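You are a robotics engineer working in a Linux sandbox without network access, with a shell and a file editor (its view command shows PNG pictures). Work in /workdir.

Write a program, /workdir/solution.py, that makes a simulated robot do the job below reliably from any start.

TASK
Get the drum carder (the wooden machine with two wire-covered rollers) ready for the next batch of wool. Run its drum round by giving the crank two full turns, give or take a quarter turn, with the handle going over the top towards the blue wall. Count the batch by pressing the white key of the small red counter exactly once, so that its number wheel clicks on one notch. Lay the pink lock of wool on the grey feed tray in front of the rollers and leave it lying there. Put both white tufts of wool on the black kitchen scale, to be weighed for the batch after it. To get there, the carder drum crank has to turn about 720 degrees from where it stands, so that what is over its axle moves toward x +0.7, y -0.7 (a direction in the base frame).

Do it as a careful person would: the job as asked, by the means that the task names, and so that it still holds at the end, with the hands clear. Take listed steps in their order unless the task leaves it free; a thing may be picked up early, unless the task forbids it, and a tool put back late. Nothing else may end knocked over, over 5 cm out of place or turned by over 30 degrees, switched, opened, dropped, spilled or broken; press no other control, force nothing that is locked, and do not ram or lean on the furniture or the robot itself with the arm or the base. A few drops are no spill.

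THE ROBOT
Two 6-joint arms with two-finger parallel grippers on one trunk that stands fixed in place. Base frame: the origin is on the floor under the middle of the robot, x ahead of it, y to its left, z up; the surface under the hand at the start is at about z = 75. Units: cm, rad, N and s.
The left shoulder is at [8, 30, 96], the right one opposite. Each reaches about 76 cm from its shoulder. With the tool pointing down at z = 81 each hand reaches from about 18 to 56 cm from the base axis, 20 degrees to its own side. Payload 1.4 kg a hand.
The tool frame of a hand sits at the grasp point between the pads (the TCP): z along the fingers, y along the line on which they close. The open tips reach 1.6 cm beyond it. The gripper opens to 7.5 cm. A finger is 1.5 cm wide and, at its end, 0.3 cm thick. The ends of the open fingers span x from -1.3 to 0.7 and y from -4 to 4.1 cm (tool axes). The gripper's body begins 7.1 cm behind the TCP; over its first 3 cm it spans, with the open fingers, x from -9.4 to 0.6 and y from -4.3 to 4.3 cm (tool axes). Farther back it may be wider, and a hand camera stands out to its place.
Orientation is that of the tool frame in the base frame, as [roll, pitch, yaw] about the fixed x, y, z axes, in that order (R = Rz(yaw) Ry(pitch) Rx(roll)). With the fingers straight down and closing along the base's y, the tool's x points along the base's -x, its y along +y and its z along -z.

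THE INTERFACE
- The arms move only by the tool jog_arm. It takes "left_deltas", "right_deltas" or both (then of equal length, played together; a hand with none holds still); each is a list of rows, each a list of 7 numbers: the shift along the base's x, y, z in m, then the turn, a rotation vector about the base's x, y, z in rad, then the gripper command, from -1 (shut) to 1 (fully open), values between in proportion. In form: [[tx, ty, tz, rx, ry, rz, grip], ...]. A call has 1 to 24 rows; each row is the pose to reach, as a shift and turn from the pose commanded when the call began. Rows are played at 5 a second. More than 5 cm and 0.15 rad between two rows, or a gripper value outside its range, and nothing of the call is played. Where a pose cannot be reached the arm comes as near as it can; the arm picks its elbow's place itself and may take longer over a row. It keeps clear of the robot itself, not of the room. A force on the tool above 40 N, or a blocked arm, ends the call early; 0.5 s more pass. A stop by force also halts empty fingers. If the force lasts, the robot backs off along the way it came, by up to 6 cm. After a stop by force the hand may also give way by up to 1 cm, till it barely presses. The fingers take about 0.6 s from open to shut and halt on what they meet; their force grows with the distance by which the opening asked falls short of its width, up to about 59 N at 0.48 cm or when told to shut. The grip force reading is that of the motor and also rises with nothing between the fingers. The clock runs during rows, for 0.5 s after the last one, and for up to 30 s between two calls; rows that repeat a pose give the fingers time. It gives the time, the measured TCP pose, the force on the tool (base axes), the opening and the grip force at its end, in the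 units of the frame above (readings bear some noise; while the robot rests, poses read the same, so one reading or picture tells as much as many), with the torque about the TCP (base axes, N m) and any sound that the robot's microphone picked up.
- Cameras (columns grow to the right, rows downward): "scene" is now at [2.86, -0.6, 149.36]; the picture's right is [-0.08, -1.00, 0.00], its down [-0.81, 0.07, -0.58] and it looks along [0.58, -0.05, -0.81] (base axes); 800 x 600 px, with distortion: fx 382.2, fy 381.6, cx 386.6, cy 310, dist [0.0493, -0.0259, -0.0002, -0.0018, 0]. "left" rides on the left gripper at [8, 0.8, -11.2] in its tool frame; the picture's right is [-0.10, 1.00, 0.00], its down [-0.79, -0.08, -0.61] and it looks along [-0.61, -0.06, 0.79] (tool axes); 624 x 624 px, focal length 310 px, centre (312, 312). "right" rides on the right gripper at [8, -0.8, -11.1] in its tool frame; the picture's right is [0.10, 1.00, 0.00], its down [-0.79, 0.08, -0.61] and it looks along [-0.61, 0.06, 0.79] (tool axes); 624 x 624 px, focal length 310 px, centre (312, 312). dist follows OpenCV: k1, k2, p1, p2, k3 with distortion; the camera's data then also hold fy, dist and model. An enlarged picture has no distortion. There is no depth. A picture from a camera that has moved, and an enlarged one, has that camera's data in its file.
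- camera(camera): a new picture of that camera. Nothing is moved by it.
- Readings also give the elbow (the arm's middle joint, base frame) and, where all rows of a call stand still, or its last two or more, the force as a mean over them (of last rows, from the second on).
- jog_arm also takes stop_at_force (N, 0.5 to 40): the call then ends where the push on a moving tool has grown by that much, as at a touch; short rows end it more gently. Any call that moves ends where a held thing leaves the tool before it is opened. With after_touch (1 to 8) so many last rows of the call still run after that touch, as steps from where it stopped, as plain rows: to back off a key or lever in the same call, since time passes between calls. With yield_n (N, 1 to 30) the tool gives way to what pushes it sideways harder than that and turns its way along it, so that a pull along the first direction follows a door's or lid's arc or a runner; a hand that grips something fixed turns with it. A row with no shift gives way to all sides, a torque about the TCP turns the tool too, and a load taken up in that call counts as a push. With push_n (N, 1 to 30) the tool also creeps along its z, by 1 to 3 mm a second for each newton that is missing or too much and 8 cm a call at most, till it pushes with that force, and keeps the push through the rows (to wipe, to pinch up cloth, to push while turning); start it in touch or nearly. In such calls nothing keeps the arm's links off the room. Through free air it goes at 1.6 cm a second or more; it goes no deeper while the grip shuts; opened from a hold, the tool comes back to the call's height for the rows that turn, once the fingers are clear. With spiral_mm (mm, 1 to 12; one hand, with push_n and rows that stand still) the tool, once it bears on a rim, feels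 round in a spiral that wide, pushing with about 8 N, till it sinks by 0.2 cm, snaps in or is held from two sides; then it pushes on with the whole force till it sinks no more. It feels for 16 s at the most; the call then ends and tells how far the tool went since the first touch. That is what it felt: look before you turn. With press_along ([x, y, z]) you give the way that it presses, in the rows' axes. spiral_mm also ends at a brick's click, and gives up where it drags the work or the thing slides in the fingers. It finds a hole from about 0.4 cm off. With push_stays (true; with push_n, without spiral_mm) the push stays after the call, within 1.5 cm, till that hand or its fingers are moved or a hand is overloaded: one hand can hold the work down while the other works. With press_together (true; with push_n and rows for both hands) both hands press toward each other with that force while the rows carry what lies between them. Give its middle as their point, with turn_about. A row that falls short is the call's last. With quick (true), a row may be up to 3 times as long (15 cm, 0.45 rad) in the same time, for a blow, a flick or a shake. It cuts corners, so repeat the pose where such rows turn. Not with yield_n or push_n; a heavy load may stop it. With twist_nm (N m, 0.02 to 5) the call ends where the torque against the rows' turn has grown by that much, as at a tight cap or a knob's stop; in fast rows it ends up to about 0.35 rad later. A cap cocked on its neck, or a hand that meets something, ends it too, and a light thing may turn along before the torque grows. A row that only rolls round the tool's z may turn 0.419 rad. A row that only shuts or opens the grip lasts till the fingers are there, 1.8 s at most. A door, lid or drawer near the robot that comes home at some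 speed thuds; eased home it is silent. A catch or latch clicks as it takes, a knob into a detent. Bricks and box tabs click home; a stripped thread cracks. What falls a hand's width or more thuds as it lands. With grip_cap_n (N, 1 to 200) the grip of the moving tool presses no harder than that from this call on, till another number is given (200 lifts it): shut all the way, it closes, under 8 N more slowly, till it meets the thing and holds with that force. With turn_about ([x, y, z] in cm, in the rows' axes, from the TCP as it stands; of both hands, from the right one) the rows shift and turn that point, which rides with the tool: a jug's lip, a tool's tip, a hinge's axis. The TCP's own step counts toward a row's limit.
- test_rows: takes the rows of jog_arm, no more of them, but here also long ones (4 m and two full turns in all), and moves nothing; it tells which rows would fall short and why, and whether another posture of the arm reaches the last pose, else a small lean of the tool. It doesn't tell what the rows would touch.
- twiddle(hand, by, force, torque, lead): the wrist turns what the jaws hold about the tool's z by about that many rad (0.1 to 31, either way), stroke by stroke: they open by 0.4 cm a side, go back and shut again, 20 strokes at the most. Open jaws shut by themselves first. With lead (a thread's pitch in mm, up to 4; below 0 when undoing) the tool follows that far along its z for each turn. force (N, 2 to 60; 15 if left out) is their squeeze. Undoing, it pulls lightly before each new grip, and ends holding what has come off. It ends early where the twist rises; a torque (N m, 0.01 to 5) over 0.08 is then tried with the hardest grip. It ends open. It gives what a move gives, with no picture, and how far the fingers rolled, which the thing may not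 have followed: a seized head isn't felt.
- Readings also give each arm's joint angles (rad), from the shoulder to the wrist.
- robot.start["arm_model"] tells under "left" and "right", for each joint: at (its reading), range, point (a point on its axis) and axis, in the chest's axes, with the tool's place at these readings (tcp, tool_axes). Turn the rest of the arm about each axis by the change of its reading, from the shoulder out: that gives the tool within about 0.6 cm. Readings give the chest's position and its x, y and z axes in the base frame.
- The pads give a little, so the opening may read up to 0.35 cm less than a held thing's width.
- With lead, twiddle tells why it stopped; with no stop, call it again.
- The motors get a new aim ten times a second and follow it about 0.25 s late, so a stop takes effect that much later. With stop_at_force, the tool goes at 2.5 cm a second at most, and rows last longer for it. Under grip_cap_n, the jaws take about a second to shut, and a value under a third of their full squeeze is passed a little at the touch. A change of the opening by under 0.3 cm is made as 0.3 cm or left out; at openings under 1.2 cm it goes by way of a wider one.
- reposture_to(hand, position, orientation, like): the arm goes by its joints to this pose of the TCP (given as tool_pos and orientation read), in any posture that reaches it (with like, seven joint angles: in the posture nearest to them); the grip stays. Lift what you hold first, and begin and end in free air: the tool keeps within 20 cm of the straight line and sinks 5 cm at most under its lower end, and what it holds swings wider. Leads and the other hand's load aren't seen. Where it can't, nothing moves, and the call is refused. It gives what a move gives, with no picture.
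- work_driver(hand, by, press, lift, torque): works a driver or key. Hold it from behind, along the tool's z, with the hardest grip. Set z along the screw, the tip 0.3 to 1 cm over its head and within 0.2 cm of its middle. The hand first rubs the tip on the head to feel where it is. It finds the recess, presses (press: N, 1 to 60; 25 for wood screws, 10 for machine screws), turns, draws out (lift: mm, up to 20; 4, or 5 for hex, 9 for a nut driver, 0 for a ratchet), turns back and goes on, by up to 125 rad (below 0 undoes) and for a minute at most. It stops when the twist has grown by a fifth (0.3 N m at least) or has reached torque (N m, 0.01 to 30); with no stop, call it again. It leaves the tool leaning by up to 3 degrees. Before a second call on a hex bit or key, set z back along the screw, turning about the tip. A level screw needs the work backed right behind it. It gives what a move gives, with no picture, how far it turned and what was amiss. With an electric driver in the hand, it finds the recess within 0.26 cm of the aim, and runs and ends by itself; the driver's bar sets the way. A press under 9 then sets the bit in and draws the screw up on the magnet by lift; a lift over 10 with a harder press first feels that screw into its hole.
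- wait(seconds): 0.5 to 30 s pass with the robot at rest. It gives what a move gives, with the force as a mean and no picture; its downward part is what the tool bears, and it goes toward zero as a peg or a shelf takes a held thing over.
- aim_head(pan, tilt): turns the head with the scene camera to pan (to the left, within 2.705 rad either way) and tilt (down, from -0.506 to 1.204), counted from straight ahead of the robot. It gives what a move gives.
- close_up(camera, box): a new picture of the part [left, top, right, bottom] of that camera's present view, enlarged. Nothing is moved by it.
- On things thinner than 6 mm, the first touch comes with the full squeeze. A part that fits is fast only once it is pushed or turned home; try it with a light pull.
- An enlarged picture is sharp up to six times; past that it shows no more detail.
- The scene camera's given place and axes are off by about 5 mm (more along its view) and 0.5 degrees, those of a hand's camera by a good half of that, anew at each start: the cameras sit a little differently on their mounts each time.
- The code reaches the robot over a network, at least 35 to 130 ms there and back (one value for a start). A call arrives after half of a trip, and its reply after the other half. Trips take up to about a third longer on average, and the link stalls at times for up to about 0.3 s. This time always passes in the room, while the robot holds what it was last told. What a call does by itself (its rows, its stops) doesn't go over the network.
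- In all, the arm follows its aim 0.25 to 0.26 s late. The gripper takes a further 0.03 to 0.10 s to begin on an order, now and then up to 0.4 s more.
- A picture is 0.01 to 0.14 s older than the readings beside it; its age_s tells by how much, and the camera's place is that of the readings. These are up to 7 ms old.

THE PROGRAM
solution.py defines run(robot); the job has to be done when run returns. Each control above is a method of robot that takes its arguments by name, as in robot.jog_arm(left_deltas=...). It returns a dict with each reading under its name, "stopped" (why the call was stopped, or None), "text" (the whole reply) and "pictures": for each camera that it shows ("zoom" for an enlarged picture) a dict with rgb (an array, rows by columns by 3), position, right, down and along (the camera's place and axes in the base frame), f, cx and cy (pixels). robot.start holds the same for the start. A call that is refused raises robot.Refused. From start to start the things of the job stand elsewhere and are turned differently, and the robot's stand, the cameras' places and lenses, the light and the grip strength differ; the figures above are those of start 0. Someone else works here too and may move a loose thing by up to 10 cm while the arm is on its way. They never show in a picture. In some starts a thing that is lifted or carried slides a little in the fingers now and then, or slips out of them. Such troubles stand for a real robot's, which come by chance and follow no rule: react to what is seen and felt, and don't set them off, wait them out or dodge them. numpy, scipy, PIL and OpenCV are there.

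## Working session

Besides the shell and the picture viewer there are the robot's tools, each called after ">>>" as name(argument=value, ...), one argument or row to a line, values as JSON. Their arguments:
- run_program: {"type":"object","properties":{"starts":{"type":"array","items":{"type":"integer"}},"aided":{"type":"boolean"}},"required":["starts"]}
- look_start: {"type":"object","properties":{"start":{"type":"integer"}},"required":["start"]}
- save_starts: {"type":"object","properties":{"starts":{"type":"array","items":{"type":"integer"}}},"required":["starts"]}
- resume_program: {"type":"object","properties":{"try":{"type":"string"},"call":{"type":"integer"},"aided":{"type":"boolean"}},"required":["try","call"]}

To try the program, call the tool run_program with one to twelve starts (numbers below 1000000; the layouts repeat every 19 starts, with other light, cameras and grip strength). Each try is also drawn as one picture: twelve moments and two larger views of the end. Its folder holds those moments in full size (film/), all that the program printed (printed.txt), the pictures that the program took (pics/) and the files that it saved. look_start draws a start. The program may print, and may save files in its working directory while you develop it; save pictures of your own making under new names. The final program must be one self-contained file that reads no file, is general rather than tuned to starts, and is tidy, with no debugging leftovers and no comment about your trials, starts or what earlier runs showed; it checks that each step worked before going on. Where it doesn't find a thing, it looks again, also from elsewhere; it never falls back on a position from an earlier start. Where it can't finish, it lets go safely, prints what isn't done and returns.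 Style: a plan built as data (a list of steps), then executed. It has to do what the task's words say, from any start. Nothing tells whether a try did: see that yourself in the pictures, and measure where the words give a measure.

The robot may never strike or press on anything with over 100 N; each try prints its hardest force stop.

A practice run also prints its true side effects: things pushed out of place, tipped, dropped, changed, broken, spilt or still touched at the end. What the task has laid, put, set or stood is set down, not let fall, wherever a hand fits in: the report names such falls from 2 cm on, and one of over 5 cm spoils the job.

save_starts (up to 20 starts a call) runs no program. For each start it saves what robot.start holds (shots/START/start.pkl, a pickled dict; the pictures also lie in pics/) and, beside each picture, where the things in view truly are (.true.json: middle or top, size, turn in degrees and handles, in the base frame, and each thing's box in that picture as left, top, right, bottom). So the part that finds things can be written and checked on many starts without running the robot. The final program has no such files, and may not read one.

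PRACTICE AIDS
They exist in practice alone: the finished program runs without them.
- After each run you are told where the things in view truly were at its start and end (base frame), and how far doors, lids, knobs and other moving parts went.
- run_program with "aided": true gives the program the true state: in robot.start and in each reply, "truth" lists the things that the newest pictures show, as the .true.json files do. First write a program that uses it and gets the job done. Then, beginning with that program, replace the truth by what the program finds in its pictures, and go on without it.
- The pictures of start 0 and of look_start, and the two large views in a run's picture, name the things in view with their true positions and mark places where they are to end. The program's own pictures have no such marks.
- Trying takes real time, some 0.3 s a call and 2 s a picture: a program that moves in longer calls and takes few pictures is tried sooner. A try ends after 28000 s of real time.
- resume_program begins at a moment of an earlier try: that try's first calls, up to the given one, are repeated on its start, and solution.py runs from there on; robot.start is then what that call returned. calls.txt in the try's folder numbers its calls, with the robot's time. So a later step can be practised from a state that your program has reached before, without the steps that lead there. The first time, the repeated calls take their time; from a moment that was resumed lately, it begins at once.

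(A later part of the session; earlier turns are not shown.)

```bash
cd /workdir; cat see.py
```

```text
from geo import *
#BEGIN
# ---------------------------------------------------------------- finding things

BENCH_MIDDLE, BENCH_HALF = np.array([50.0, -20.0, TABLE]), np.array([38.0, 50.0])
TUFT_HEIGHT, SCALE_TOP, KEY_TOP, TRAY_TOP = 2.1, TABLE + 1.8, TABLE + 6.1, TABLE + 3.0
AXLE_HEIGHT, CRANK_RADIUS, HANDLE_END = TABLE + 10.8, 6.7, 16.7
TOWARD_WALL = np.arctan2(-0.7, 0.7)


def at_height(point, z):
    return np.array([point[0], point[1], z])


def warmth(rgb, blur=1.0):
    """About 0 on grey, white and blue; 0.3 and more on wood and on the table's paint."""
    red, green, blue = np.moveaxis(cv2.GaussianBlur(rgb.astype(np.float32), (0, 0), blur), -1, 0)
    top = np.maximum(red, green)
    return np.clip((top - blue) / (top + 12), 0, 0.5)


def redness(rgb):
    """Positive on pink and red, about 0 on grey, white, wood and yellow."""
    red, green, blue = np.moveaxis(rgb.astype(np.float32), -1, 0)
    return (red - green - np.maximum(green - blue, 0)) / (red + 20)


def box_mean(image, scale, angle, length, width, along=0.0, aside=0.0):
    """At each pixel, the mean over a turned and shifted rectangle (cm)."""
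    reach = int(scale * np.hypot(abs(along) + length / 2, abs(aside) + width / 2)) + 2
    y, x = np.mgrid[-reach:reach + 1, -reach:reach + 1] / scale
    a, b = x * np.cos(angle) + y * np.sin(angle), y * np.cos(angle) - x * np.sin(angle)
    kernel = (np.clip((length / 2 - abs(a - along)) * scale + 0.5, 0, 1)
              * np.clip((width / 2 - abs(b - aside)) * scale + 0.5, 0, 1))
    return cv2.filter2D(image, -1, (kernel / kernel.sum()).astype(np.float32))


def ring_means(image, scale, radius, size, count=8):
    """At each pixel, the means over small squares spaced round a circle (cm)."""
    return np.array([box_mean(image, scale, a, size, size, radius) for a in np.arange(count) * 2 * np.pi / count])


def line_kernel(angle, reach):
    kernel = np.zeros((2 * reach + 1,) * 2, np.uint8)
    columns, rows = (np.rint(np.outer(heading(angle)[:2], np.arange(-reach, reach + 1))) + reach).astype(int)
    kernel[rows, columns] = 1
    return kernel


def peak(score):
    row, column = np.unravel_index(score.argmax(), score.shape)
    return np.array([column, row], float), float(score[row, column])


def shrink(image, factor):
    return cv2.resize(image.astype(np.float32), None, fx=1 / factor, fy=1 / factor, interpolation=cv2.INTER_AREA)


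class Tuft:
    """`hint` tells how much it stands out; `score` also asks for loose fibres on all sides, which glare can hide."""

    def __init__(self, middle, yaw, pinkness, hint, score):
        self.middle, self.yaw, self.pinkness, self.hint, self.score = middle, yaw, pinkness, hint, score

    def gap(self, other):
        return np.linalg.norm((self.middle - other.middle)[:2])


def split_fibres(rgb):
    """The blue level, in which wool stands out, as its solid part and its thin bright lines."""
    level = np.log(cv2.GaussianBlur(rgb[..., 2].astype(np.float32), (0, 0), 0.6) + 25)
    solid = cv2.morphologyEx(level, cv2.MORPH_OPEN, cv2.getStructuringElement(cv2.MORPH_ELLIPSE, (5, 5)))
    return solid, np.clip(level - solid - 0.06, 0, 0.3)


def examine_tuft(view, middle, yaw, contrast):
    """Score a pale spindle: real wool has loose fibres all round it, pointing every way."""
    patch = Patch(view, middle, (7, 4), 14, heading(yaw), heading(yaw + np.pi / 2))
    fibres = split_fibres(patch.rgb)[1]
    local = (patch.points - middle) @ patch.axes.T / (4.6, 2.1)
    radius, sector = np.linalg.norm(local, axis=2), np.arctan2(local[..., 1], local[..., 0]) // (np.pi / 4) % 8
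    fringe = abs(radius - 1) < 0.25
    sides = np.minimum(sorted(fibres[fringe & (sector == k)].mean() / 0.025 for k in range(8)), 1)
    squared = (cv2.Sobel(fibres, -1, 1, 0) + 1j * cv2.Sobel(fibres, -1, 0, 1)) ** 2
    real, imaginary, power = (cv2.GaussianBlur(part.copy(), (0, 0), 8)[fringe]
                              for part in (squared.real, squared.imag, abs(squared)))
    combed = np.hypot(real, imaginary).sum() / (power.sum() + 1e-6)
    contrast *= np.clip((0.6 - combed) / 0.25, 0, 1)
    pale = patch.rgb[..., 2] > patch.rgb[..., 0] / 2
    pinkness = np.percentile((redness(patch.rgb) * pale)[radius < 0.75], 90)
    return Tuft(middle, yaw, pinkness, contrast * sides[4], contrast * sides[2])


def find_tufts(view, middle, half, floor):
    """What might be tufts of wool lying at the height `floor`, the likeliest first."""
    patch = Patch(view, at_height(middle, floor + TUFT_HEIGHT / 2), half, 12)
    level, fibres = (shrink(part, 3) for part in split_fibres(patch.rgb))
    angles, scores = np.radians(np.arange(0, 180, 6)), []
    level -= np.max([cv2.morphologyEx(level, cv2.MORPH_OPEN, line_kernel(a, 26)) for a in angles], 0)
    for angle in angles:
        core = [box_mean(level, 4, angle, 3.2, 2.2, along) for along in (-1.6, 1.6)]
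        flanks = [box_mean(level, 4, angle, 5.5, 1.0, 0, aside) for aside in (-2.1, 2.1)]
        ends = [box_mean(fibres, 4, angle, 2.4, 3.4, along) for along in (-3.8, 3.8)]
        contrast = (np.min(core, 0) + np.mean(core, 0) - np.max(flanks, 0) - np.mean(flanks, 0)) / 2
        scores.append(contrast * np.sqrt(np.clip(np.min(ends, 0) / 0.04, 0.12, 1)))
    best, angle_at = np.max(scores, 0), angles[np.argmax(scores, 0)]
    tufts = []
    for _ in range(30):
        pixel, contrast = peak(best)
        yaw = angle_at[int(pixel[1]), int(pixel[0])]
        cv2.ellipse(best, (tuple(pixel), (48, 24), np.degrees(yaw)), 0, -1)
        tufts.append(examine_tuft(view, patch.point(pixel * 3 + 1), yaw, contrast))
    return sorted(tufts, key=lambda tuft: -tuft.hint)


def find_key(view, middle=BENCH_MIDDLE, half=BENCH_HALF, least=0.03):
    """The top of a white disc with red round it."""
    patch = Patch(view, at_height(middle, KEY_TOP), half, 8)
    level = np.log(patch.rgb[..., 2].astype(np.float32) + 25)
    disc = ring_means(level, 8, 0.55, 0.4).min(0)
    contrast = disc - np.sort(ring_means(level, 8, 1.5, 0.4), 0)[-3]
    red = np.median(ring_means(redness(patch.rgb), 8, 1.6, 0.5), 0)
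    pixel, score = peak(cv2.GaussianBlur(np.maximum(contrast, 0) * np.clip(red, 0, 0.25), (0, 0), 1))
    say("keyscore %.3f" % score)  #DBG
    return patch.point(pixel) if score > least else None


class Scale:
    """The middle of its pan, and the heading from its display to that pan."""

    def __init__(self, centre, yaw):
        self.pan, self.yaw = centre + 1.9 * heading(yaw), yaw

    def along(self, point):
        return (point - self.pan) @ heading(self.yaw)

    def bears(self, point, margin=0.0):
        across = (point - self.pan) @ heading(self.yaw + np.pi / 2)
        return abs(self.along(point) + 1.9) < 11 - margin and abs(across) < 8.5 - margin


def find_scale(view, before=None, least=0.1):
    """A dark rectangle. Its bright display tells its ends apart, unless it has been seen before."""
    patch = Patch(view, at_height(BENCH_MIDDLE, SCALE_TOP), BENCH_HALF, 6)
    colour = shrink(warmth(patch.rgb), 2)
    found = []
    for angle in np.radians(np.arange(0, 180, 4)):
        sides = [(16, 1.2, 0, side * 8.5, 0, side) for side in (-1, 1)]
        sides += [(1.2, 12, side * 11, 0, side, 0) for side in (-1, 1)]
        steps = [box_mean(colour, 3, angle, l, w, a + 0.8 * da, b + 0.8 * db)
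                 - box_mean(colour, 3, angle, l, w, a - 0.8 * da, b - 0.8 * db) for l, w, a, b, da, db in sides]
        found.append((*peak((np.min(steps, 0) + np.mean(steps, 0)) / 2), angle))
    pixel, score, angle = max(found, key=lambda entry: entry[1])
    if score < least:
        return None
    centre = patch.point(pixel * 2 + 0.5)
    if before is not None:
        return Scale(centre, before.yaw + wrap(angle - before.yaw, np.pi))
    top = Patch(view, centre, (10, 7), 3, heading(angle), heading(angle + np.pi / 2)).rgb[..., 1].astype(np.float32)
    bright = cv2.blur(top, (5, 15))
    return Scale(centre, angle if bright[:, :10].max() > bright[:, -10:].max() else angle + np.pi)


class Carder:
    """Its axes: `feed` from the tray to the drum, `side` out along the crank handle, and up."""

    def __init__(self, x, y, yaw):
        self.origin, self.yaw = np.array([x, y, 0.0]), yaw
        self.feed, self.side = heading(yaw), heading(yaw - np.pi / 2)

    def place(self, local):
        return self.origin + np.asarray(local, float) @ np.array([self.feed, self.side, UP])

    def local(self, points):
        return np.moveaxis((points - self.origin) @ np.array([self.feed, self.side, UP]).T, -1, 0)

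    @staticmethod
    def rim(along):
        """The height of the side boards."""
        return TABLE + np.interp(along, [-25.2, -17, -3.8], [4.3, 8.4, 13.6])

    def on_tray(self, point, margin=0.0):
        along, out, _ = self.local(point)
        return -25.4 + margin < along < -13 - margin and abs(out) < 7.6 - margin

    def covers(self, point):
        along, out, _ = self.local(point)
        return along > -25.4 and abs(out) < 9.7

    def gap(self, points):
        """How far points stay from the side boards and the rollers."""
        along, out, height = self.local(points)
        boards = np.maximum(-25.4 - along, abs(abs(out) - 8.6) - 1.1)
        rollers = np.maximum(-15.0 - along, abs(out) - 9.0)
        return np.maximum(np.minimum(boards, rollers), height - self.rim(along))

    def handle(self, angle, out):
        return self.place([CRANK_RADIUS * np.sin(angle), out, AXLE_HEIGHT + CRANK_RADIUS * np.cos(angle)])


def carder_marks():
    """Rows of points on the carder, each with a direction and a colour channel.

    Channel 0: outlines, with the direction to their brighter side.
    Channel 1: the green belt round its pulley, with the direction across it.
    """
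    rim = lambda u, w: (u, w, Carder.rim(u))
    drum_top = lambda w: (6.3, w, AXLE_HEIGHT + 6.3)
    lines = [(rim(-24, -9.15), rim(-17, -9.15), (0, 1, 0), 0), (rim(-17, -9.15), rim(-7, -9.15), (0, 1, 0), 0),
             (rim(-24.5, 7.68), rim(-17, 7.68), (0, 1, 0), 0), (rim(-17, 7.68), rim(-5, 7.68), (0, 1, 0), 0),
             (drum_top(-6), drum_top(6), (-0.7, 0, -0.7), 0),
             ((-10, 9.6, TABLE + 10.9), (-4, 9.6, TABLE + 10.3), UP, 1)]
    marks = [(np.linspace(a, b, 12), np.array(direction), channel) for a, b, direction, channel in lines]
    angles = np.radians(np.linspace(95, 215, 12))
    outward = np.column_stack([np.cos(angles), 0 * angles, np.sin(angles)])
    marks.append(((-11.5, 9.6, TABLE + 6.9) + 4.2 * outward, outward, 1))
    return marks


def find_carder(view, least=0.3):
    """The carder and, from its size in the picture, how much farther along its view the camera truly stands."""
    red, green, blue = np.moveaxis(cv2.GaussianBlur(view.rgb.astype(np.float32), (0, 0), 1), -1, 0)
    channels = [np.log(red + 25), np.clip(6 * (green - np.maximum(red, blue)) / (green + 25), 0, 1.5)]
    marks = carder_marks()

    def fit(images, origins, yaw, gap):
        carder, scores = Carder(0, 0, yaw), []
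        for points, directions, channel in marks:
            look = lambda by: view.sample(images[channel], origins[:, None] + carder.place(points + by * directions))
            step = look(0) - np.maximum(look(-1), look(1)) if channel else look(gap) - look(-gap)
            scores.append(np.tanh(2 * step).mean(1))
        return (np.mean(scores, 0) + np.sort(scores, 0)[1]) / 2

    coarse = [cv2.GaussianBlur(image, (0, 0), 4) for image in channels]
    origins = np.array([[x, y, 0.0] for x in np.arange(45, 100, 0.7) for y in np.arange(-60, 20, 0.7)])
    found = []
    for yaw in TOWARD_WALL + np.radians(np.arange(-32, 33, 4)):
        score = fit(coarse, origins, yaw, 0.7)
        found.append((score.max(), *origins[score.argmax(), :2], yaw))
    pose = np.array([*max(found)[1:], 0.0])
    for images, gap in ((coarse, 0.5), (channels, 0.3), (channels, 0.15)):
        result = minimize(lambda p: -fit(images, np.array([[p[0], p[1], 0]]) - p[3] * view.axes[:, 2], p[2], gap)[0],
                          pose, method="Nelder-Mead",
                          options={"initial_simplex": [pose, *(pose + np.diag([0.4, 0.4, 0.03, 1.0]))]})
        pose = result.x
    say("carder", pose, "%.2f" % -result.fun)  #DBG
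    return (Carder(*pose[:3]), pose[3]) if -result.fun > least and abs(pose[3]) < 5 else None


def find_handle(view, carder, least=0.08):
    """The grey pin in the end of the wooden handle: its place, and the crank's angle from the top."""
    axle = carder.place([0, HANDLE_END, AXLE_HEIGHT])
    patch = Patch(view, axle, CRANK_RADIUS + 3, 16, carder.feed, UP)
    colour = warmth(patch.rgb, 0.7)
    score = np.sort(ring_means(colour, 16, 0.68, 0.15), 0)[1] - ring_means(colour, 16, 0.2, 0.15).max(0)
    off_circle = abs(np.linalg.norm(patch.points - axle, axis=2) - CRANK_RADIUS)
    pixel, score = peak(cv2.GaussianBlur(score, (0, 0), 1) * (off_circle < 1.5))
    if score < least:
        return None
    pin = patch.point(pixel)
    say("handlescore %.2f" % score)  #DBG
    return pin, np.arctan2((pin - axle) @ carder.feed, pin[2] - AXLE_HEIGHT)


class TableMap:
    """Landmarks in the table's pattern as the head saw them; they tell where the hand's camera truly is."""
    SCALE = 12

    def __init__(self, view):
        self.places, self.descriptors = self.landmarks(Patch(view, BENCH_MIDDLE, BENCH_HALF, self.SCALE))

    @staticmethod
    def landmarks(patch):
        grey = cv2.createCLAHE(3, (16, 16)).apply(cv2.cvtColor(patch.rgb, cv2.COLOR_RGB2GRAY))
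        mask = cv2.erode(patch.seen.astype(np.uint8), np.ones((9, 9)))
        keys, descriptors = cv2.SIFT_create(contrastThreshold=0.01).detectAndCompute(grey, mask)
        return patch.point(np.reshape([key.pt for key in keys], (-1, 2))), descriptors

    def locate(self, view):
        """The view with its camera's pose corrected, or None where too little of the table shows."""
        patch = Patch(view, at_height(view.position, TABLE), 42, self.SCALE)
        places, descriptors = self.landmarks(patch)
        if len(places) < 30:
            return None
        pairs = np.array([(a.queryIdx, a.trainIdx) for a, b in cv2.BFMatcher().knnMatch(descriptors, self.descriptors, k=2)
                          if a.distance < 0.85 * b.distance], int).reshape(-1, 2)
        seen, known = places[pairs[:, 0]], self.places[pairs[:, 1]]
        close = np.linalg.norm(seen - known, axis=1) < 10
        seen, known = seen[close], known[close]
        if len(seen) < 30:
            return None
        inliers = cv2.findHomography(seen[:, :2], known[:, :2], cv2.RANSAC, 0.25)[1].ravel() > 0
        if inliers.sum() < 30:
            return None
        pixels, known = view.project(seen[inliers]), known[inliers]
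        fit = least_squares(lambda x: (view.moved(turn(x[:3]), x[3:]).project(known) - pixels).ravel(),
                            np.zeros(6), loss="soft_l1")
        self.stat = inliers.sum(), np.median(abs(fit.fun))  #DBG
        if np.median(abs(fit.fun)) > 2 or np.linalg.norm(fit.x[:3]) > 0.3 or np.linalg.norm(fit.x[3:]) > 6:
            return None
        return view.moved(turn(fit.x[:3]), fit.x[3:])
```

```bash
cd /workdir; cat act.py
```

```text
from see import *
#BEGIN
# ---------------------------------------------------------------- the arm

class Trouble(Exception):
    """An attempt went wrong; its step may be tried again."""


class Arm:
    """The right arm. Poses are true ones: the joint readings plus the offsets that its camera has shown."""
    JOINTS = [0, 1, 3, 4, 5, 6]
    STIFFNESS = np.array([80.0, 80.0, 80.0, 10.0, 10.0, 10.0])

    def __init__(self, robot):
        model, chest = robot.start["arm_model"]["right"], np.array(robot.start["chest position"])
        self.rest, self.limits, self.pivots, self.hinges = (
            np.array(model[key], float)[self.JOINTS] for key in ("at", "range", "point", "axis"))
        self.pivots += chest
        self.hinges /= np.linalg.norm(self.hinges, axis=1, keepdims=True)
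        self.tcp = np.array(model["tcp"]) + chest
        self.tool = Rotation.from_matrix(np.array(model["tool_axes"]).T).as_matrix()
        self.robot, self.reply = robot, robot.start
        self.aim, self.offsets, self.opening = self.readings(), np.zeros(6), 7.5
        self.sounds = []

    def readings(self):
        return np.array(self.reply["right_joint angles"])[self.JOINTS]

    def angles(self):
        return self.readings() + self.offsets

    def pose(self):
        return self.forward(self.angles())[:2]

    def width(self):
        return self.reply["right_gripper_width"]

    def heard(self, sound):
        return any(sound in heard for heard in self.sounds)

    def settle(self):
        self.reply = self.robot.wait(seconds=0.7)

    def forward(self, angles):
        """The TCP, the tool's axes and the Jacobian."""
        rotation, shift, pivots, hinges = np.eye(3), np.zeros(3), [], []
        for pivot, hinge, change in zip(self.pivots, self.hinges, angles - self.rest):
            pivots.append(rotation @ pivot + shift)
            hinges.append(rotation @ hinge)
            step = turn(hinges[-1] * change)
            rotation, shift = step @ rotation, step @ (shift - pivots[-1]) + pivots[-1]
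        position, hinges = rotation @ self.tcp + shift, np.array(hinges)
        return position, rotation @ self.tool, np.vstack([np.cross(hinges, position - pivots).T, hinges.T])

    def solve(self, position, axes, seed=None, margin=0.03):
        """The angles that come nearest to a pose, and how far they fall short."""
        weights = np.array([1, 1, 1, 20, 20, 20.0])
        angles = np.array([self.bearing(position), 1.0, 1.5, 0.5, 1.57, 0.0]) if seed is None else seed
        for _ in range(60):
            at, facing, jacobian = self.forward(angles)
            error = weights * np.r_[position - at, turn_between(facing, axes)]
            if np.linalg.norm(error) < 0.01:
                break
            jacobian = weights[:, None] * jacobian
            step = np.linalg.solve(jacobian.T @ jacobian + 2 * np.eye(6), jacobian.T @ error)
            angles = np.clip(angles + step * min(1, 0.3 / abs(step).max()),
                             *(self.limits + self.offsets[:, None] + (margin, -margin)).T)
        return angles, np.linalg.norm(error)

    def bearing(self, position):
        return np.arctan2(*(position - self.pivots[0])[1::-1])

    def reaches(self, position, axes):
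        """With the elbow well bent: near full stretch neither the pose nor the force reads true."""
        angles, shortfall = self.solve(position, axes, margin=0.1)
        return shortfall < 0.1 and angles[2] - self.offsets[2] > 1.0

    def play(self, aims, opening=None, **options):
        """Command these joint readings in turn; return why the arm stopped early, if it did."""
        self.opening = self.opening if opening is None else opening
        path = [self.aim]
        for aim in aims:
            aim = np.clip(aim, *self.limits.T)
            before, after = self.forward(path[-1]), self.forward(aim)
            parts = max(np.linalg.norm(after[0] - before[0]) / 4.5,
                        np.linalg.norm(turn_between(before[1], after[1])) / 0.13)
            path += list(np.linspace(path[-1], aim, int(parts) + 2)[1:])
        for first in range(1, len(path), 24):
            part, (origin, facing, _) = path[first:first + 24], self.forward(self.aim)
            rows = [[*(at - origin) / 100, *turn_between(facing, axes), self.opening / 3.75 - 1]
                    for at, axes, _ in map(self.forward, part)]
            self.reply = self.robot.jog_arm(right_deltas=np.array(rows).tolist(), **options)
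            self.aim = part[-1]
            self.sounds.append(self.reply.get("heard") or "")
            if "out of reach" in self.reply["text"]: say("REACH", self.reply.get("right hand out of reach, approached as far as the arm can"))  #DBG
            if self.reply["stopped"]:
                say("STOP", self.reply["stopped"][:90], self.pose()[0], self.reply["right_contact_force"])  #DBG
                self.aim = self.readings()
                return self.reply["stopped"]
        return None

    def move(self, position, axes=None, opening=None, step=4.0, lag=0.0):
        """Go in a straight line; `lag` is added to every joint's command."""
        angles, (start, facing) = self.angles(), self.pose()
        first, last = angles, self.solve(position, facing if axes is None else axes)[0]
        count = int(max(np.linalg.norm(position - start) / step, abs(last - first).max() / 0.12)) + 1
        aims = []
        for share in np.arange(1, count + 1) / count:
            between = first + share * (last - first)
            angles = self.solve(start + share * (self.forward(last)[0] - start), self.forward(between)[1], between)[0]
            aims.append(angles - self.offsets + lag)
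        stop = self.play(aims, opening)
        if stop:
            raise Trouble(stop)

    def fly(self, position, axes, opening=None, step=4.0):
        """Move through free air. If the hand ends far off, take its command from where it rests and go again."""
        for _ in range(3):
            self.move(position, axes, opening, step)
            say("fly", self.pose()[0] - position, "%.2f" % np.linalg.norm(turn_between(self.pose()[1], axes)))  #DBG
            if np.linalg.norm(self.pose()[0] - position) < 2.2:
                return
            self.settle()
            self.aim = self.readings()
        raise Trouble("the hand does not get to where it is sent")

    def creep(self, position, axes, tolerance=0.25, step=1.0, tries=5):
        """Go slowly to a pose nearby, and make up for the sag and the friction of the joints."""
        self.move(position, axes, step=step, lag=self.aim - self.readings())
        target = self.solve(position, axes, self.angles())[0]
        for _ in range(tries):
            miss = np.linalg.norm(self.pose()[0] - position)
            if miss < tolerance:
                break
            stop = self.play([self.aim + (target - self.angles()) * min(1, 0.8 / miss)])
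            if stop:
                raise Trouble(stop)
        say("creep", self.pose()[0] - position, np.degrees(self.readings()[2]).round())  #DBG

    def grip(self, opening, force=None):
        options = {} if force is None else {"grip_cap_n": force}
        self.play([self.aim] * (7 if opening == 0 else 3), opening, **options)

    def corrected(self, view):
        """A view of the hand's camera, moved from where the readings put it to where it truly is."""
        (read, read_axes, _), (true, true_axes) = self.forward(self.readings()), self.pose()
        rotation = true_axes @ read_axes.T
        return view.moved(rotation, true + rotation @ (view.position - read) - view.position)

    def calibrate(self, believed, located):
        position, axes = self.pose()
        rotation = located.axes @ believed.axes.T
        angles = self.solve(located.position + rotation @ (position - believed.position), rotation @ axes,
                            self.angles(), margin=-0.3)[0]
        self.offsets = angles - self.readings()
        say("calib", self.pose()[0] - position, np.degrees(self.offsets).round())  #DBG


# ---------------------------------------------------------------- the crank

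class CrankGrip:
    """Carries the crank's handle round its circle with the hand's orientation fixed.

    The fingers lie above and below the handle and form a slot. Where the circle runs across the
    slot they push the handle as a loose cage; where it runs along the slot they hold it lightly.
    The handle turns in the fingers and rolls along them, so its depth in the slot is tracked too.
    """
    DIP, SLANT, OUT = np.radians(17), np.radians(39), 15.2
    STEP, PLAY, SQUEEZE, HANDLE_RADIUS = np.radians(18), 0.6, 8, 1.0

    def __init__(self, arm, carder):
        self.arm, self.carder = arm, carder
        self.slot = np.cos(self.DIP) * carder.feed - np.sin(self.DIP) * UP
        self.normal = np.sin(self.DIP) * carder.feed + np.cos(self.DIP) * UP
        along = np.cos(self.SLANT) * self.slot - np.sin(self.SLANT) * carder.side
        self.axes = np.column_stack([np.cross(-self.normal, along), -self.normal, along])
        self.centre = carder.place([0, self.OUT, AXLE_HEIGHT]) + 0.5 * self.axes[:, 0]
        self.angle, self.depth, self.lag, self.holding = 0.0, 0.0, np.zeros(6), False
        self.pushes = [2.2, 2.8, 3.0, 4.2]

    def point(self, angle, depth=0.0, across=0.0):
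        phase = angle - self.DIP
        return (self.centre + (CRANK_RADIUS * np.sin(phase) + depth) * self.slot
                + (CRANK_RADIUS * np.cos(phase) + across) * self.normal)

    def sight(self, pin, angle):
        """Take the handle's place and angle from a picture."""
        self.angle += wrap(angle - self.angle)
        self.centre += pin - self.carder.handle(self.angle, HANDLE_END) - self.shift()

    def shift(self):
        return self.centre - self.carder.place([0, self.OUT, AXLE_HEIGHT]) - 0.5 * self.axes[:, 0]

    def best_depth(self, angle):
        """Shallow where the handle is about to roll inward, deep where it is about to roll out."""
        return np.interp(np.degrees(angle - self.DIP) % 360,
                         [0, 45, 75, 105, 135, 180, 225, 315, 360], [0, 0.3, 0, 0, 0.5, 0.1, -0.1, -0.3, 0])

    def hold(self):
        self.arm.grip(0, self.SQUEEZE)
        self.holding = True
        if not 1.6 < self.arm.width() < 2.5:
            raise Trouble("the crank's handle is not between the fingers")

    def recentre(self):
        self.arm.play([self.arm.readings() + self.lag] * 2, 4.0)
        self.holding = False
        self.arm.creep(self.point(self.angle, self.best_depth(self.angle)), self.axes, 0.35, tries=3)
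        self.depth = (self.arm.pose()[0] - self.point(self.angle)) @ self.slot

    def advance(self, limit):
        """One short stroke, with the soft joints wound up by the push that the crank needs."""
        arm, goal = self.arm, min(self.angle + self.STEP, limit)
        phase = (self.angle + goal) / 2 - self.DIP
        quarter = int(round(phase / (np.pi / 2))) % 4
        roll, cage = [(self.HANDLE_RADIUS, 0), (0, -1), (-self.HANDLE_RADIUS, 0), (0, 1)][quarter]
        if not cage and not self.holding:
            self.hold()
        self.holding = not cage
        across = cage * self.PLAY / 2
        depth = self.best_depth(goal) if cage else self.depth + roll * (goal - self.angle)
        aims, angles = [], arm.angles()
        for share in (1 / 3, 2 / 3, 1):
            angle = self.angle + share * (goal - self.angle)
            point = self.point(angle, self.depth + share * (depth - self.depth), across)
            angles = arm.solve(point, self.axes, angles)[0]
            way = cage * self.normal if cage else np.cos(angle) * self.carder.feed - np.sin(angle) * UP
            torques = arm.forward(angles)[2][:3].T @ (self.pushes[quarter] * way) / 100
            aims.append(angles - arm.offsets + self.lag + torques / arm.STIFFNESS)
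        stop = arm.play(aims, 2 * self.HANDLE_RADIUS + self.PLAY if cage else 0)
        position = arm.pose()[0]

        def misfit(angle):
            miss = position - self.point(angle, depth if cage else self.depth + roll * (angle - self.angle), across)
            return np.hypot(miss @ self.slot / (1.0 if cage else 0.3), miss @ self.normal / (0.2 if cage else 0.4))

        self.angle = min(self.angle + np.radians(np.arange(-10, 50, 0.5)), key=misfit)
        miss = position - self.point(self.angle)
        self.depth = miss @ self.slot
        self.pushes[quarter] = np.clip(self.pushes[quarter] + 3.5 * (goal - self.angle), 0.5, 9)
        say("%d>%d" % (np.degrees(goal), np.degrees(self.angle)), truth_crank(arm.robot), "HC"[abs(cage)], "d%.1f n%.1f w%.1f f%.1f g%.2f" % (self.depth, miss @ self.normal, miss @ self.carder.side, self.pushes[quarter], arm.width()))  #DBG
        if (stop and "left the tool" not in stop) or arm.width() < 1.4:
            raise Trouble(stop or "the crank's handle slipped out")
        if self.angle < limit - 0.1 and max(abs(self.depth - self.best_depth(self.angle)),
                                            abs(miss @ self.carder.side)) > 0.7:
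            self.recentre()

    def turn_to(self, limit):
        self.hold()
        self.centre += ((self.arm.pose()[0] - self.point(self.angle)) @ self.normal) * self.normal
        self.depth = (self.arm.pose()[0] - self.point(self.angle)) @ self.slot
        progress = [self.angle]
        while self.angle < limit - 0.1:
            self.advance(limit)
            progress.append(self.angle)
            if len(progress) > 8 and progress[-1] - progress[-8] < 0.1:
                raise Trouble("the crank does not turn")


# ---------------------------------------------------------------- the job

PARK = np.array([24.0, -48.0, 100.0]), pointing_down(np.radians(-45), np.radians(15))
BENCH_CORNERS = [[20, 25, TABLE], [20, -55, TABLE], [85, -52, TABLE], [70, 28, TABLE], [90, -20, TABLE + 22]]
CLEAR_HEIGHT, CARRY_HEIGHT, CLUTTER_TOP = TABLE + 16, TABLE + 11, TABLE + 3.3
FINGER_TIP = 1.6
FINGERS = np.array([(x, side * y, z) for side in (-1, 0, 1) for x, y, z in (
    (0.6, 2.8, 1.0), (0.6, 4.0, -2.0), (-2.0, 3.5, 0.0), (-4.0, 4.0, -2.0))])
HAND_BODY = np.array([(x, middle + side * y, z) for side in (-1, 0, 1) for x, middle, y, z in (
    (0.6, 0, 5.0, -5.5), (0.6, 0, 4.3, -9.0), (-6.0, 0, 4.5, -3.8), (-9.4, 0, 4.3, -5.5), (9.7, -0.8, 2.3, -9.8))])


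def lowest_tip(axes, opening):
    """How far the lowest corner of the fingertips lies under the TCP."""
    return max(-axes[2] @ (x, y, FINGER_TIP) for x in (-1.0, 0.65) for y in (-opening / 2, opening / 2))


def drawn_back(position, axes, height):
    """A hand's place drawn back along its fingers, at 45 degrees at least, up to a height."""
    back = -axes[:2, 2] / max(np.linalg.norm(axes[:2, 2]), -axes[2, 2])
    return position + max(height - position[2], 0) * np.r_[back, 1]


class Job:
    def __init__(self, robot):
        self.robot, self.arm = robot, Arm(robot)
        self.camera = self.wide = self.view = self.map = None
        self.carder = self.crank = self.crank_goal = self.key = self.scale = self.missed = self.put_back = None
< truncated lines 288-355 >
...e} is not to be seen")

    def travel(self, position, axes, opening=None, height=CLEAR_HEIGHT):
        """Rise clear of the things on the bench, cross over and come down."""
        here, facing = self.arm.pose()
        if np.linalg.norm(position - here) > 3:
            self.fresh = False
        if here[2] < height - 2:
            self.arm.fly(drawn_back(here, facing, height), facing)
        if position[2] < height - 2:
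            self.arm.fly(drawn_back(position, axes, height), axes, opening)
        self.arm.fly(position, axes, opening)

    # -- the crank

    def sight_handle(self, distance):
        crank = self.crank
        self.travel(crank.point(crank.angle) - distance * crank.axes[:, 2], crank.axes, 5.5, height=0)
        view, located = self.hand_view()
        found = find_handle(view, self.carder)
        if found is None or not (located or distance < 10):
            raise Trouble("the crank's handle is not to be seen")
        crank.sight(*found)
        say("handle", np.degrees(found[1]).round(), crank.shift())  #DBG

    def turn_crank(self, turns):
        arm = self.arm
        if self.crank is None:
            self.carder, error = self.find("the carder", find_carder)
            self.head_error = error if self.camera == "scene" else 0.0
            self.survey()
            self.crank = CrankGrip(arm, self.carder)
        crank = self.crank
        self.sight_handle(14)
        if self.crank_goal is None:
            self.crank_goal = crank.angle + turns * 2 * np.pi
        if self.crank_goal - crank.angle > np.radians(30):
            try:
                self.sight_handle(8)
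                arm.creep(crank.point(crank.angle) - 4 * crank.axes[:, 2], crank.axes, 0.4)
                arm.creep(crank.point(crank.angle, crank.best_depth(crank.angle)), crank.axes)
                crank.lag = arm.aim - arm.readings()
                crank.turn_to(self.crank_goal)
            finally:
                arm.play([arm.readings() + crank.lag] * 3, 5.5)
                arm.move(arm.pose()[0] - 8 * crank.axes[:, 2], step=2, lag=crank.lag)
            self.sight_handle(14)
        if abs(self.crank_goal - crank.angle) > np.radians(45):
            raise Trouble("the crank has not ended where it should")

    # -- the counter

    def press_key(self):
        if self.counted:
            return
        arm = self.arm
        key = self.find("the counter's key", find_key)
        yaw = arm.bearing(key)
        axes = next((axes for axes in (pointing_down(yaw, lean) for lean in np.radians([0, 10, 20, 30]))
                     if arm.reaches(key + 6 * UP, axes)), None)
        if axes is None:
            raise Trouble("the counter's key is out of reach")
        self.travel(key - axes @ (2.0, 0, 9.0), axes, 0)
        for distance in (None, 4.5):
            if distance:
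                arm.creep(key - axes @ (0, 0, distance), axes, 0.2)
            located = self.hand_view()[1]
            key = find_key(self.close_up(key, 3.2), key, 3.2, 0.015)
            if key is None or not (located or distance):
                raise Trouble("the counter's key is not where it was")
        touch = key + lowest_tip(axes, 0) * UP
        arm.creep(touch + 0.8 * UP, axes, 0.2)
        arm.sounds.clear()
        lag = arm.aim - arm.readings()
        try:
            for depth in np.arange(-0.4, 3.0, 0.3):
                clicked = arm.heard("click")
                arm.move(touch - depth * UP, axes, lag=lag)
                say("press %.1f" % depth, arm.pose()[0] - touch, arm.sounds[-1])  #DBG
                if clicked or touch[2] - arm.pose()[0][2] > 1.3:
                    break
        finally:
            self.counted = arm.heard("click")
            arm.move(touch + 6 * UP, axes, step=1.5)
        if not self.counted:
            raise Trouble("the counter did not click")

    # -- the wool

    def candidates(self, view):
        """What might be wool in a view, each at the height of what it lies on, the likeliest first."""
        carder, scale, found = self.carder, self.scale, []
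        for floor, lies_there, middle, half in (
                (TRAY_TOP, carder.on_tray, carder.place([-20, 0, 0]), 14),
                (SCALE_TOP, scale.bears, scale.pan, 18),
                (TABLE, lambda point: not carder.covers(point) and not scale.bears(point), BENCH_MIDDLE, BENCH_HALF)):
            found += [tuft for tuft in find_tufts(view, middle, half, floor) if lies_there(tuft.middle)]
        return sorted((tuft for tuft in found if tuft.hint > 0.01), key=lambda tuft: -tuft.hint)

    def examine(self, tuft, radius):
        """What might be wool in a close-up round a tuft's place."""
        seen = find_tufts(self.close_up(tuft.middle, radius), tuft.middle, 13, tuft.middle[2] - TUFT_HEIGHT / 2)
        say("near", tuft.middle, "%.2f:" % tuft.hint, *["%s %d h%.2f s%.2f p%.2f" % ((t.middle - tuft.middle)[:2], np.degrees(wrap(t.yaw - tuft.yaw, np.pi)), t.hint, t.score, t.pinkness) for t in seen[:4] if t.hint > 0.02 and t.gap(tuft) < 4])  #DBG
        return seen

    def tufts(self, view):
        """The pink lock, or None, and the white tufts in a view. Each is confirmed in a close-up of its own."""
        def is_new(tuft):
            return all(tuft.gap(other) > 2.2 for other in found)

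        found = []
        for candidate in self.candidates(view)[:10]:
            if len(found) < 3 and is_new(candidate):
                least = 0.06 if self.carder.on_tray(candidate.middle) else 0.16
                found += [tuft for tuft in self.examine(candidate, 7.5)
                          if tuft.score > least and tuft.gap(candidate) < 2.2 and is_new(tuft)][:1]
        say("tufts", *["%s %d p%.2f s%.2f" % (t.middle.round(1), np.degrees(t.yaw), t.pinkness, t.score) for t in found])  #DBG
        found.sort(key=lambda tuft: -tuft.pinkness)
        tints = [tuft.pinkness for tuft in found] + [0.05, 0.05]
        return (found[0], found[1:]) if tints[0] > tints[1] + 0.1 else (None, found)

    def laid_among(self, tufts):
        """Those that lie where the hand has set one down."""
        nearest = [(min(tufts, key=lambda tuft: np.linalg.norm(tuft.middle - spot)), spot) for spot in self.laid]
        return [tuft for tuft in tufts
                if any(tuft is other and np.linalg.norm(tuft.middle - spot) < 3.0 for other, spot in nearest)]

    def crowding(self, position, axes):
        """By how much the hand comes nearer than it should to the counter, the carder or low things."""
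        fingers, body = position + FINGERS @ axes.T, position + HAND_BODY @ axes.T
        points = np.vstack([fingers, body])
        counter = np.maximum(np.linalg.norm((points - self.key)[:, :2], axis=1) - 5.0, points[:, 2] - KEY_TOP)
        return sum(max(1.5 - gap.min(), 0) for gap in (counter, self.carder.gap(points), body[:, 2] - CLUTTER_TOP))

    def choose_grasp(self, tuft, wanted_lean):
        """The hand pose across a tuft that leans most nearly as wanted."""
        options, bearing = [], self.arm.bearing(tuft.middle)
        for yaw, lean, aside in product((tuft.yaw, tuft.yaw + np.pi), np.radians(np.arange(-10, 51, 5)),
                                        np.radians([0, -8, 8, -16, 16])):
            axes = turn(aside * heading(yaw)) @ pointing_down(yaw, lean)
            position = tuft.middle - 0.8 * axes[:, 2]
            position[2] = tuft.middle[2] - TUFT_HEIGHT / 2 + 0.35 + lowest_tip(axes, 5)
            options.append((abs(lean - wanted_lean) + 2 * abs(aside) + 0.2 * abs(wrap(yaw - bearing)), position, axes))
        return self.best_pose(options, "the wool")

    def choose_release(self, tuft, grasp, spot, yaw):
        """The hand pose that lays a tuft on a spot, as level and as nearly along `yaw` as can be."""
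        options, (position, axes) = [], grasp
        outward = np.cross(heading(self.arm.bearing(spot)), UP)
        for flip, skew, tilt in product((0, np.pi), np.radians([0, -10, 10, -20, 20, -30, 30]),
                                        np.radians(np.arange(0, 46, 3))):
            change = turn(tilt * outward) @ turn((yaw + flip + skew - tuft.yaw) * UP)
            at = spot + change @ (position - tuft.middle) + (2.5 * abs(change @ heading(tuft.yaw))[2] - 0.2) * UP
            options.append((tilt + 0.5 * abs(skew), at, change @ axes))
        return self.best_pose(options, "the place for the wool")

    def best_pose(self, options, name):
        for _, position, axes in sorted(options, key=lambda option: option[0] + 0.3 * self.crowding(*option[1:])):
            if self.arm.reaches(position, axes) and self.arm.reaches(position + 3 * UP, axes):
                say("pose", name, position, axes[:, 2], "crowd %.1f" % self.crowding(position, axes))  #DBG
                return position, axes
        raise Trouble(f"{name} is out of reach")

    def sight_tuft(self, tuft, within):
        """The tuft as the hand sees it. Where glare hides it, the head has to find it at that place a second time."""
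        near = [other for other in self.examine(tuft, 8) if other.hint > 0.06 and other.gap(tuft) < within]
        if near:
            return near[0]
        missed, self.missed = self.missed, tuft
        if missed is None or missed.gap(tuft) > 1.2:
            raise Trouble("the wool is not where it was")
        return tuft

    def pick(self, tuft, lean):
        """Take a tuft up, after a look from afar and one from just above it."""
        arm = self.arm
        position, axes = self.choose_grasp(tuft, lean)
        self.travel(position - axes @ (2.5, 0, 10.0), axes, 5.0)
        if not self.hand_view()[1]:
            raise Trouble("the hand's camera cannot tell where it is")
        tuft = self.sight_tuft(tuft, 2.2)
        position, axes = self.choose_grasp(tuft, lean)
        arm.move(position + 4.5 * UP, axes)
        arm.creep(position + 3 * UP, axes, 0.3)
        self.hand_view()
        self.sight_tuft(tuft, 1.5)
        arm.creep(position, axes, 0.3, tries=2)
        arm.grip(0, 12)
        self.put_back = arm.pose()
        say("shut", arm.width(), self.put_back[0] - position, truth_wool(self.robot))  #DBG
        self.check_held()
        lifted = self.put_back[0] + 3 * UP
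        arm.move(lifted, axes, step=1.5)
        arm.fly(drawn_back(lifted, axes, CARRY_HEIGHT), axes, step=2)
        self.check_held()
        return tuft, (position, axes)

    def set_down(self, tuft, grasp, spot, yaw):
        arm = self.arm
        position, axes = self.choose_release(tuft, grasp, spot, yaw)
        fault(self, drawn_back(position + 3 * UP, axes, CARRY_HEIGHT + 1), axes)  #DBG
        self.travel(drawn_back(position + 3 * UP, axes, CARRY_HEIGHT + 1), axes, height=CARRY_HEIGHT)
        self.check_held()
        self.hand_view()
        arm.creep(position + 2.5 * UP, axes, 0.4)
        self.check_held()
        arm.creep(position, axes, 0.4, tries=2)
        self.check_held()
        say("down", arm.width(), arm.reply["right_contact_force"], truth_wool(self.robot))  #DBG
        arm.grip(arm.width() + 2.0)
        self.put_back = None
        self.laid.append(spot)
        arm.move(arm.pose()[0] + 3 * UP, step=1.5, lag=arm.aim - arm.readings())

    def check_held(self):
        if self.arm.width() < 0.8:
            raise Trouble("there is no wool in the fingers")

    def take_stock(self):
        self.key = self.find("the counter's key", find_key)
        self.scale = self.find("the scale", lambda view: find_scale(view, self.scale))

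    def stray_pink_lock(self):
        """The pink lock, unless it has been laid on the tray."""
        self.take_stock()
        lock = self.find("the pink lock", lambda view: self.tufts(view)[0])
        return None if self.laid_among([lock]) and self.carder.on_tray(lock.middle, 1.3) else lock

    def lay_pink_lock(self):
        lock = self.stray_pink_lock()
        if lock:
            spot = self.carder.place([-21.8, 0.5, TRAY_TOP + TUFT_HEIGHT / 2])
            self.set_down(*self.pick(lock, np.radians(30)), spot, self.carder.yaw + np.pi / 2)
            if self.stray_pink_lock():
                raise Trouble("the pink lock does not lie on the tray")

    def white_tufts(self):
        """Those that have been laid on the scale's pan, and the others."""
        def both(view):
            white = self.tufts(view)[1]
            return white if len(white) == 2 else None

        self.take_stock()
        white = self.find("one of the white tufts", both)
        done = [tuft for tuft in self.laid_among(white)
                if self.scale.bears(tuft.middle, 3.0) and self.scale.along(tuft.middle) > -5.5]
        return done, [tuft for tuft in white if tuft not in done]

    def weigh_white_tufts(self, count):
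        done, waiting = self.white_tufts()
        if len(done) < count:
            scale = self.scale
            tuft = min(waiting, key=lambda tuft: np.linalg.norm(tuft.middle - scale.pan))
            other = next(other for other in done + waiting if other is not tuft)
            taken = scale.along(other.middle) if scale.bears(other.middle) else -2.8
            along = np.clip(taken - np.copysign(6.0, taken), -4.2, 4.2)
            spot = scale.pan + along * heading(scale.yaw) + TUFT_HEIGHT / 2 * UP
            self.set_down(*self.pick(tuft, np.radians(5)), spot, scale.yaw + np.pi / 2)
            if len(self.white_tufts()[0]) < count:
                raise Trouble("a white tuft does not lie on the scale")

    def see_to_wool(self):
        self.lay_pink_lock()
        self.weigh_white_tufts(2)
        self.travel(*PARK)

    def let_go(self):
        """After a mishap: set down whatever is still held, and open the hand."""
        arm, place, self.put_back = self.arm, self.put_back, None
        if place is not None:
            if arm.width() > 0.8:
                self.travel(*place, height=CARRY_HEIGHT)
            arm.grip(5.0)


PLAN = [
    ("turn the crank two full turns", Job.turn_crank, {"turns": 2}),
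    ("press the counter's key once", Job.press_key, {}),
    ("lay the pink lock on the feed tray", Job.lay_pink_lock, {}),
    ("put the first white tuft on the scale", Job.weigh_white_tufts, {"count": 1}),
    ("put the second white tuft on the scale", Job.weigh_white_tufts, {"count": 2}),
    ("see that all the wool still lies in its place, with the hand clear", Job.see_to_wool, {}),
]
ATTEMPTS = 8


def run(robot):
    job = Job(robot)
    for index, (name, action, arguments) in enumerate(PLAN):
        for _ in range(ATTEMPTS):
            try:
                action(job, **arguments)
                break
            except (Trouble, robot.Refused) as trouble:
                print(f"{name}: {trouble}")
                say("TROUBLE", name, trouble, truth_wool(robot))  #DBG
                job.let_go()
        else:
            print("Not done: " + "; ".join(step[0] for step in PLAN[index:]))
            return
    print("All steps are done.")
```

```bash
cd /workdir; sed -n 283,362p act.py; cat f10.py f8.py f2.py ld.py; ls runs | tail -8; ls runs/030_start42 | head -80
```

```text
class Job:
    def __init__(self, robot):
        self.robot, self.arm = robot, Arm(robot)
        self.camera = self.wide = self.view = self.map = None
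        self.carder = self.crank = self.crank_goal = self.key = self.scale = self.missed = self.put_back = None
        self.head_error, self.fresh, self.counted, self.laid = 0.0, False, False, []

    # -- looking

    def survey(self, pan=-0.25, tilt=0.9, parts=2):
        """Move the arm out of sight and take a sharp picture of the whole bench with the head."""
        self.travel(*PARK)
        self.robot.aim_head(pan=pan, tilt=tilt)
        self.snap("scene")
        self.view = self.enlarge(BENCH_CORNERS, parts)
        self.map, self.fresh = TableMap(self.view), True
        keep("survey", self.view)  #DBG

    def snap(self, camera):
        self.camera, self.wide = camera, View.of(self.robot.camera(camera=camera)["pictures"][camera])

    def enlarge(self, points, parts):
        """The part of the last picture that holds these points, put together from `parts` by `parts` close-ups."""
        size, pixels = np.array(self.wide.rgb.shape[1::-1]), self.wide.project(points)
        low = np.clip(pixels.min(0), 0, size - 60)
        step = (np.clip(pixels.max(0), low + 60, size) - low) / parts
        boxes = [np.clip([low + step * cell - 4, low + step * cell + step + 4], 0, size).astype(int)
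                 for cell in product(range(parts), repeat=2)]
        view = stitch([View.of(self.robot.close_up(camera=self.camera, box=box.ravel().tolist())["pictures"]["zoom"])
                       for box in boxes])
        if self.camera == "right":
            return self.arm.corrected(view)
        return view.moved(np.eye(3), self.head_error * view.axes[:, 2])

    def close_up(self, middle, radius, parts=1):
        near = self.enlarge([middle + radius * heading(angle) for angle in np.radians(range(0, 360, 45))], parts)
        keep("near", near)  #DBG
        return near

    def hand_view(self):
        """A picture from the hand, and whether the table's pattern in it could correct the arm's readings."""
        self.arm.settle()
        self.snap("right")
        view = self.arm.corrected(self.wide)
        located = self.map.locate(view)
        keep("hand", located or view)  #DBG
        if located is None:
            say("NOREG")  #DBG
            return view, False
        self.arm.calibrate(view, located)
        return located, True

    def views(self):
        """The bench from the head, from the head turned and in finer parts, then from the hand high above it."""
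        if not self.fresh:
            self.survey()
        yield self.view
        for pan, tilt, parts in ((-0.1, 1.0, 4), (-0.4, 0.8, 3)):
            self.survey(pan, tilt, parts)
            yield self.view
        for y in (5.0, -15.0, -35.0):
            position = np.array([38.0, y, TABLE + 20])
            self.travel(position, pointing_down(self.arm.bearing(position), np.radians(15)), 7.5)
            self.hand_view()
            yield self.close_up(at_height(position, TABLE), 20, 2)

    def find(self, name, finder):
        for view in self.views():
            found = finder(view)
            if found is not None:
                return found
            say("not seen", name)  #DBG
        raise Trouble(f"{name} is not to be seen")

    def travel(self, position, axes, opening=None, height=CLEAR_HEIGHT):
        """Rise clear of the things on the bench, cross over and come down."""
        here, facing = self.arm.pose()
        if np.linalg.norm(position - here) > 3:
            self.fresh = False
        if here[2] < height - 2:
import see,sys,glob,re
see.say=lambda *a:None
from see import *
from ld import lv
def sc(view,carder,mode):
    axle = carder.place([0, HANDLE_END, AXLE_HEIGHT])
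    patch = Patch(view, axle, CRANK_RADIUS + 3, 16, carder.feed, UP)
    r,g,b=np.moveaxis(cv2.GaussianBlur(patch.rgb.astype(np.float32),(0,0),0.7),-1,0)
    colour = warmth(patch.rgb, 0.7) if mode==0 else (np.log(np.maximum(r-b,0)+30)/3 if mode==1 else np.clip(r-b,0,90)/200)
    score = np.sort(ring_means(colour, 16, 0.68, 0.15), 0)[1] - ring_means(colour, 16, 0.2, 0.15).max(0)
    off = abs(np.linalg.norm(patch.points - axle, axis=2) - CRANK_RADIUS)
    S=cv2.GaussianBlur(score, (0, 0), 1) * (off < 1.5)
    p,s=peak(S); cv2.circle(S,tuple(int(x) for x in p),20,0,-1); return p/16,s,peak(S)[1]
for d in sorted(glob.glob('runs/02[39]_*')+glob.glob('runs/030_*')):
    t=open(d+'/trace.txt').read(); x,y,_=[float(q) for q in re.findall(r'carder \[(.*?)\]',t)[0].split()][:3]; c=Carder(x,y,-np.pi/4)
    out=[]
    for f in sorted(glob.glob(d+'/v0?_*.pkl'))[1:]:
        if 'survey' in f:
            if out: break
            continue
        v=lv(f); R=[sc(v,c,m) for m in (0,1,2)]
        out.append([R[0][1],R[1][1],R[2][1],R[0][2],R[1][2],R[2][2],np.linalg.norm(R[1][0]-R[0][0]),np.linalg.norm(R[2][0]-R[0][0])])
    o=np.array(out); print(d[5:],len(o),'min true',o[:,:3].min(0),'max false',o[:,3:6].max(0),'diff',o[:,6:].max(0))
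import sys,re,glob,numpy as np
for d in sorted(glob.glob('runs/%s_*'%sys.argv[1])):
    rows={76.:[],77.8:[],79.:[]}
    for l in open(d+'/trace.txt'):
        m=re.match(r'near \[(.*?)\] ([\d.]+):(.*)',l)
        if not m: continue
        p=[float(x) for x in m[1].split()]
        c=[(float(s),float(pk)) for o,s,pk in re.findall(r'\[(.*?)\] -?\d+ h[\d.]+ s([\d.]+) p(-?[\d.]+)',m[3]) if np.linalg.norm([float(x) for x in o.split()])<2.2]
        if c: rows[min(rows,key=lambda z:abs(z-p[2]))].append(max(c)[0])
    out=[]
    for z,r in rows.items():
        r=np.array(r); lo=r[r<0.1]; hi=r[r>=0.1]
        out.append('z%g false<=%s true %s'%(z,lo.max() if len(lo) else '-',sorted(hi)[:3] and ' '.join('%.2f'%x for x in sorted(hi)[:3])))
    t=open(d+'/trace.txt').read()
    print(d[5:],re.findall(r'carder \[.*\] ([\d.]+)',t),' | '.join(out),'notseen',t.count('not seen'),'trouble',t.count('TROUBLE'))
from ld import lv
import glob,sys
from tools import sheet
fs=sys.argv[2:]
ims=[lv(glob.glob(f'runs/{sys.argv[1]}/v{int(f):02d}_*.pkl')[0]).rgb for f in fs]
sheet(ims,3,'o.png',size=(500,500),labels=fs)
import pickle, cv2, numpy as np, glob
from geo import *
np.set_printoptions(precision=2,suppress=True,linewidth=200)
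def lv(path):
    d=pickle.load(open(path,'rb')); v=View(cv2.imdecode(d['rgb'],1),d['position'],d['axes'],d['focal'],d['centre'],d['dist']); return v
029_start26
029_start40
029_start41
030_start42
030_start43
030_start44
030_start45
030_start46
calls.txt
film
film.png
pics
printed.txt
solution.py
trace.txt
v01_survey.pkl
v02_survey.pkl
v03_hand.pkl
v04_hand.pkl
v05_hand.pkl
v06_hand.pkl
v07_hand.pkl
v08_hand.pkl
v09_survey.pkl
v100_near.pkl
v101_near.pkl
v102_near.pkl
v103_near.pkl
v104_near.pkl
v105_near.pkl
v106_near.pkl
v107_near.pkl
v108_survey.pkl
v109_near.pkl
v10_hand.pkl
v110_near.pkl
v111_near.pkl
v112_near.pkl
v113_near.pkl
v114_near.pkl
v115_near.pkl
v116_near.pkl
v117_near.pkl
v118_near.pkl
v119_hand.pkl
v11_near.pkl
v120_near.pkl
v121_near.pkl
v122_near.pkl
v123_near.pkl
v124_near.pkl
v125_near.pkl
v126_near.pkl
v127_hand.pkl
v128_near.pkl
v129_survey.pkl
v12_hand.pkl
v130_near.pkl
v131_near.pkl
v132_near.pkl
v133_near.pkl
v134_near.pkl
v135_near.pkl
v136_near.pkl
v137_near.pkl
v138_near.pkl
v139_near.pkl
v13_near.pkl
v140_survey.pkl
v141_near.pkl
v142_near.pkl
v143_near.pkl
v144_near.pkl
v145_near.pkl
v146_near.pkl
v147_near.pkl
v148_near.pkl
v149_near.pkl
v14_survey.pkl
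v150_survey.pkl
v151_near.pkl
v152_near.pkl
v153_near.pkl
v154_near.pkl
v155_near.pkl
v156_near.pkl
v157_near.pkl
v158_near.pkl
```

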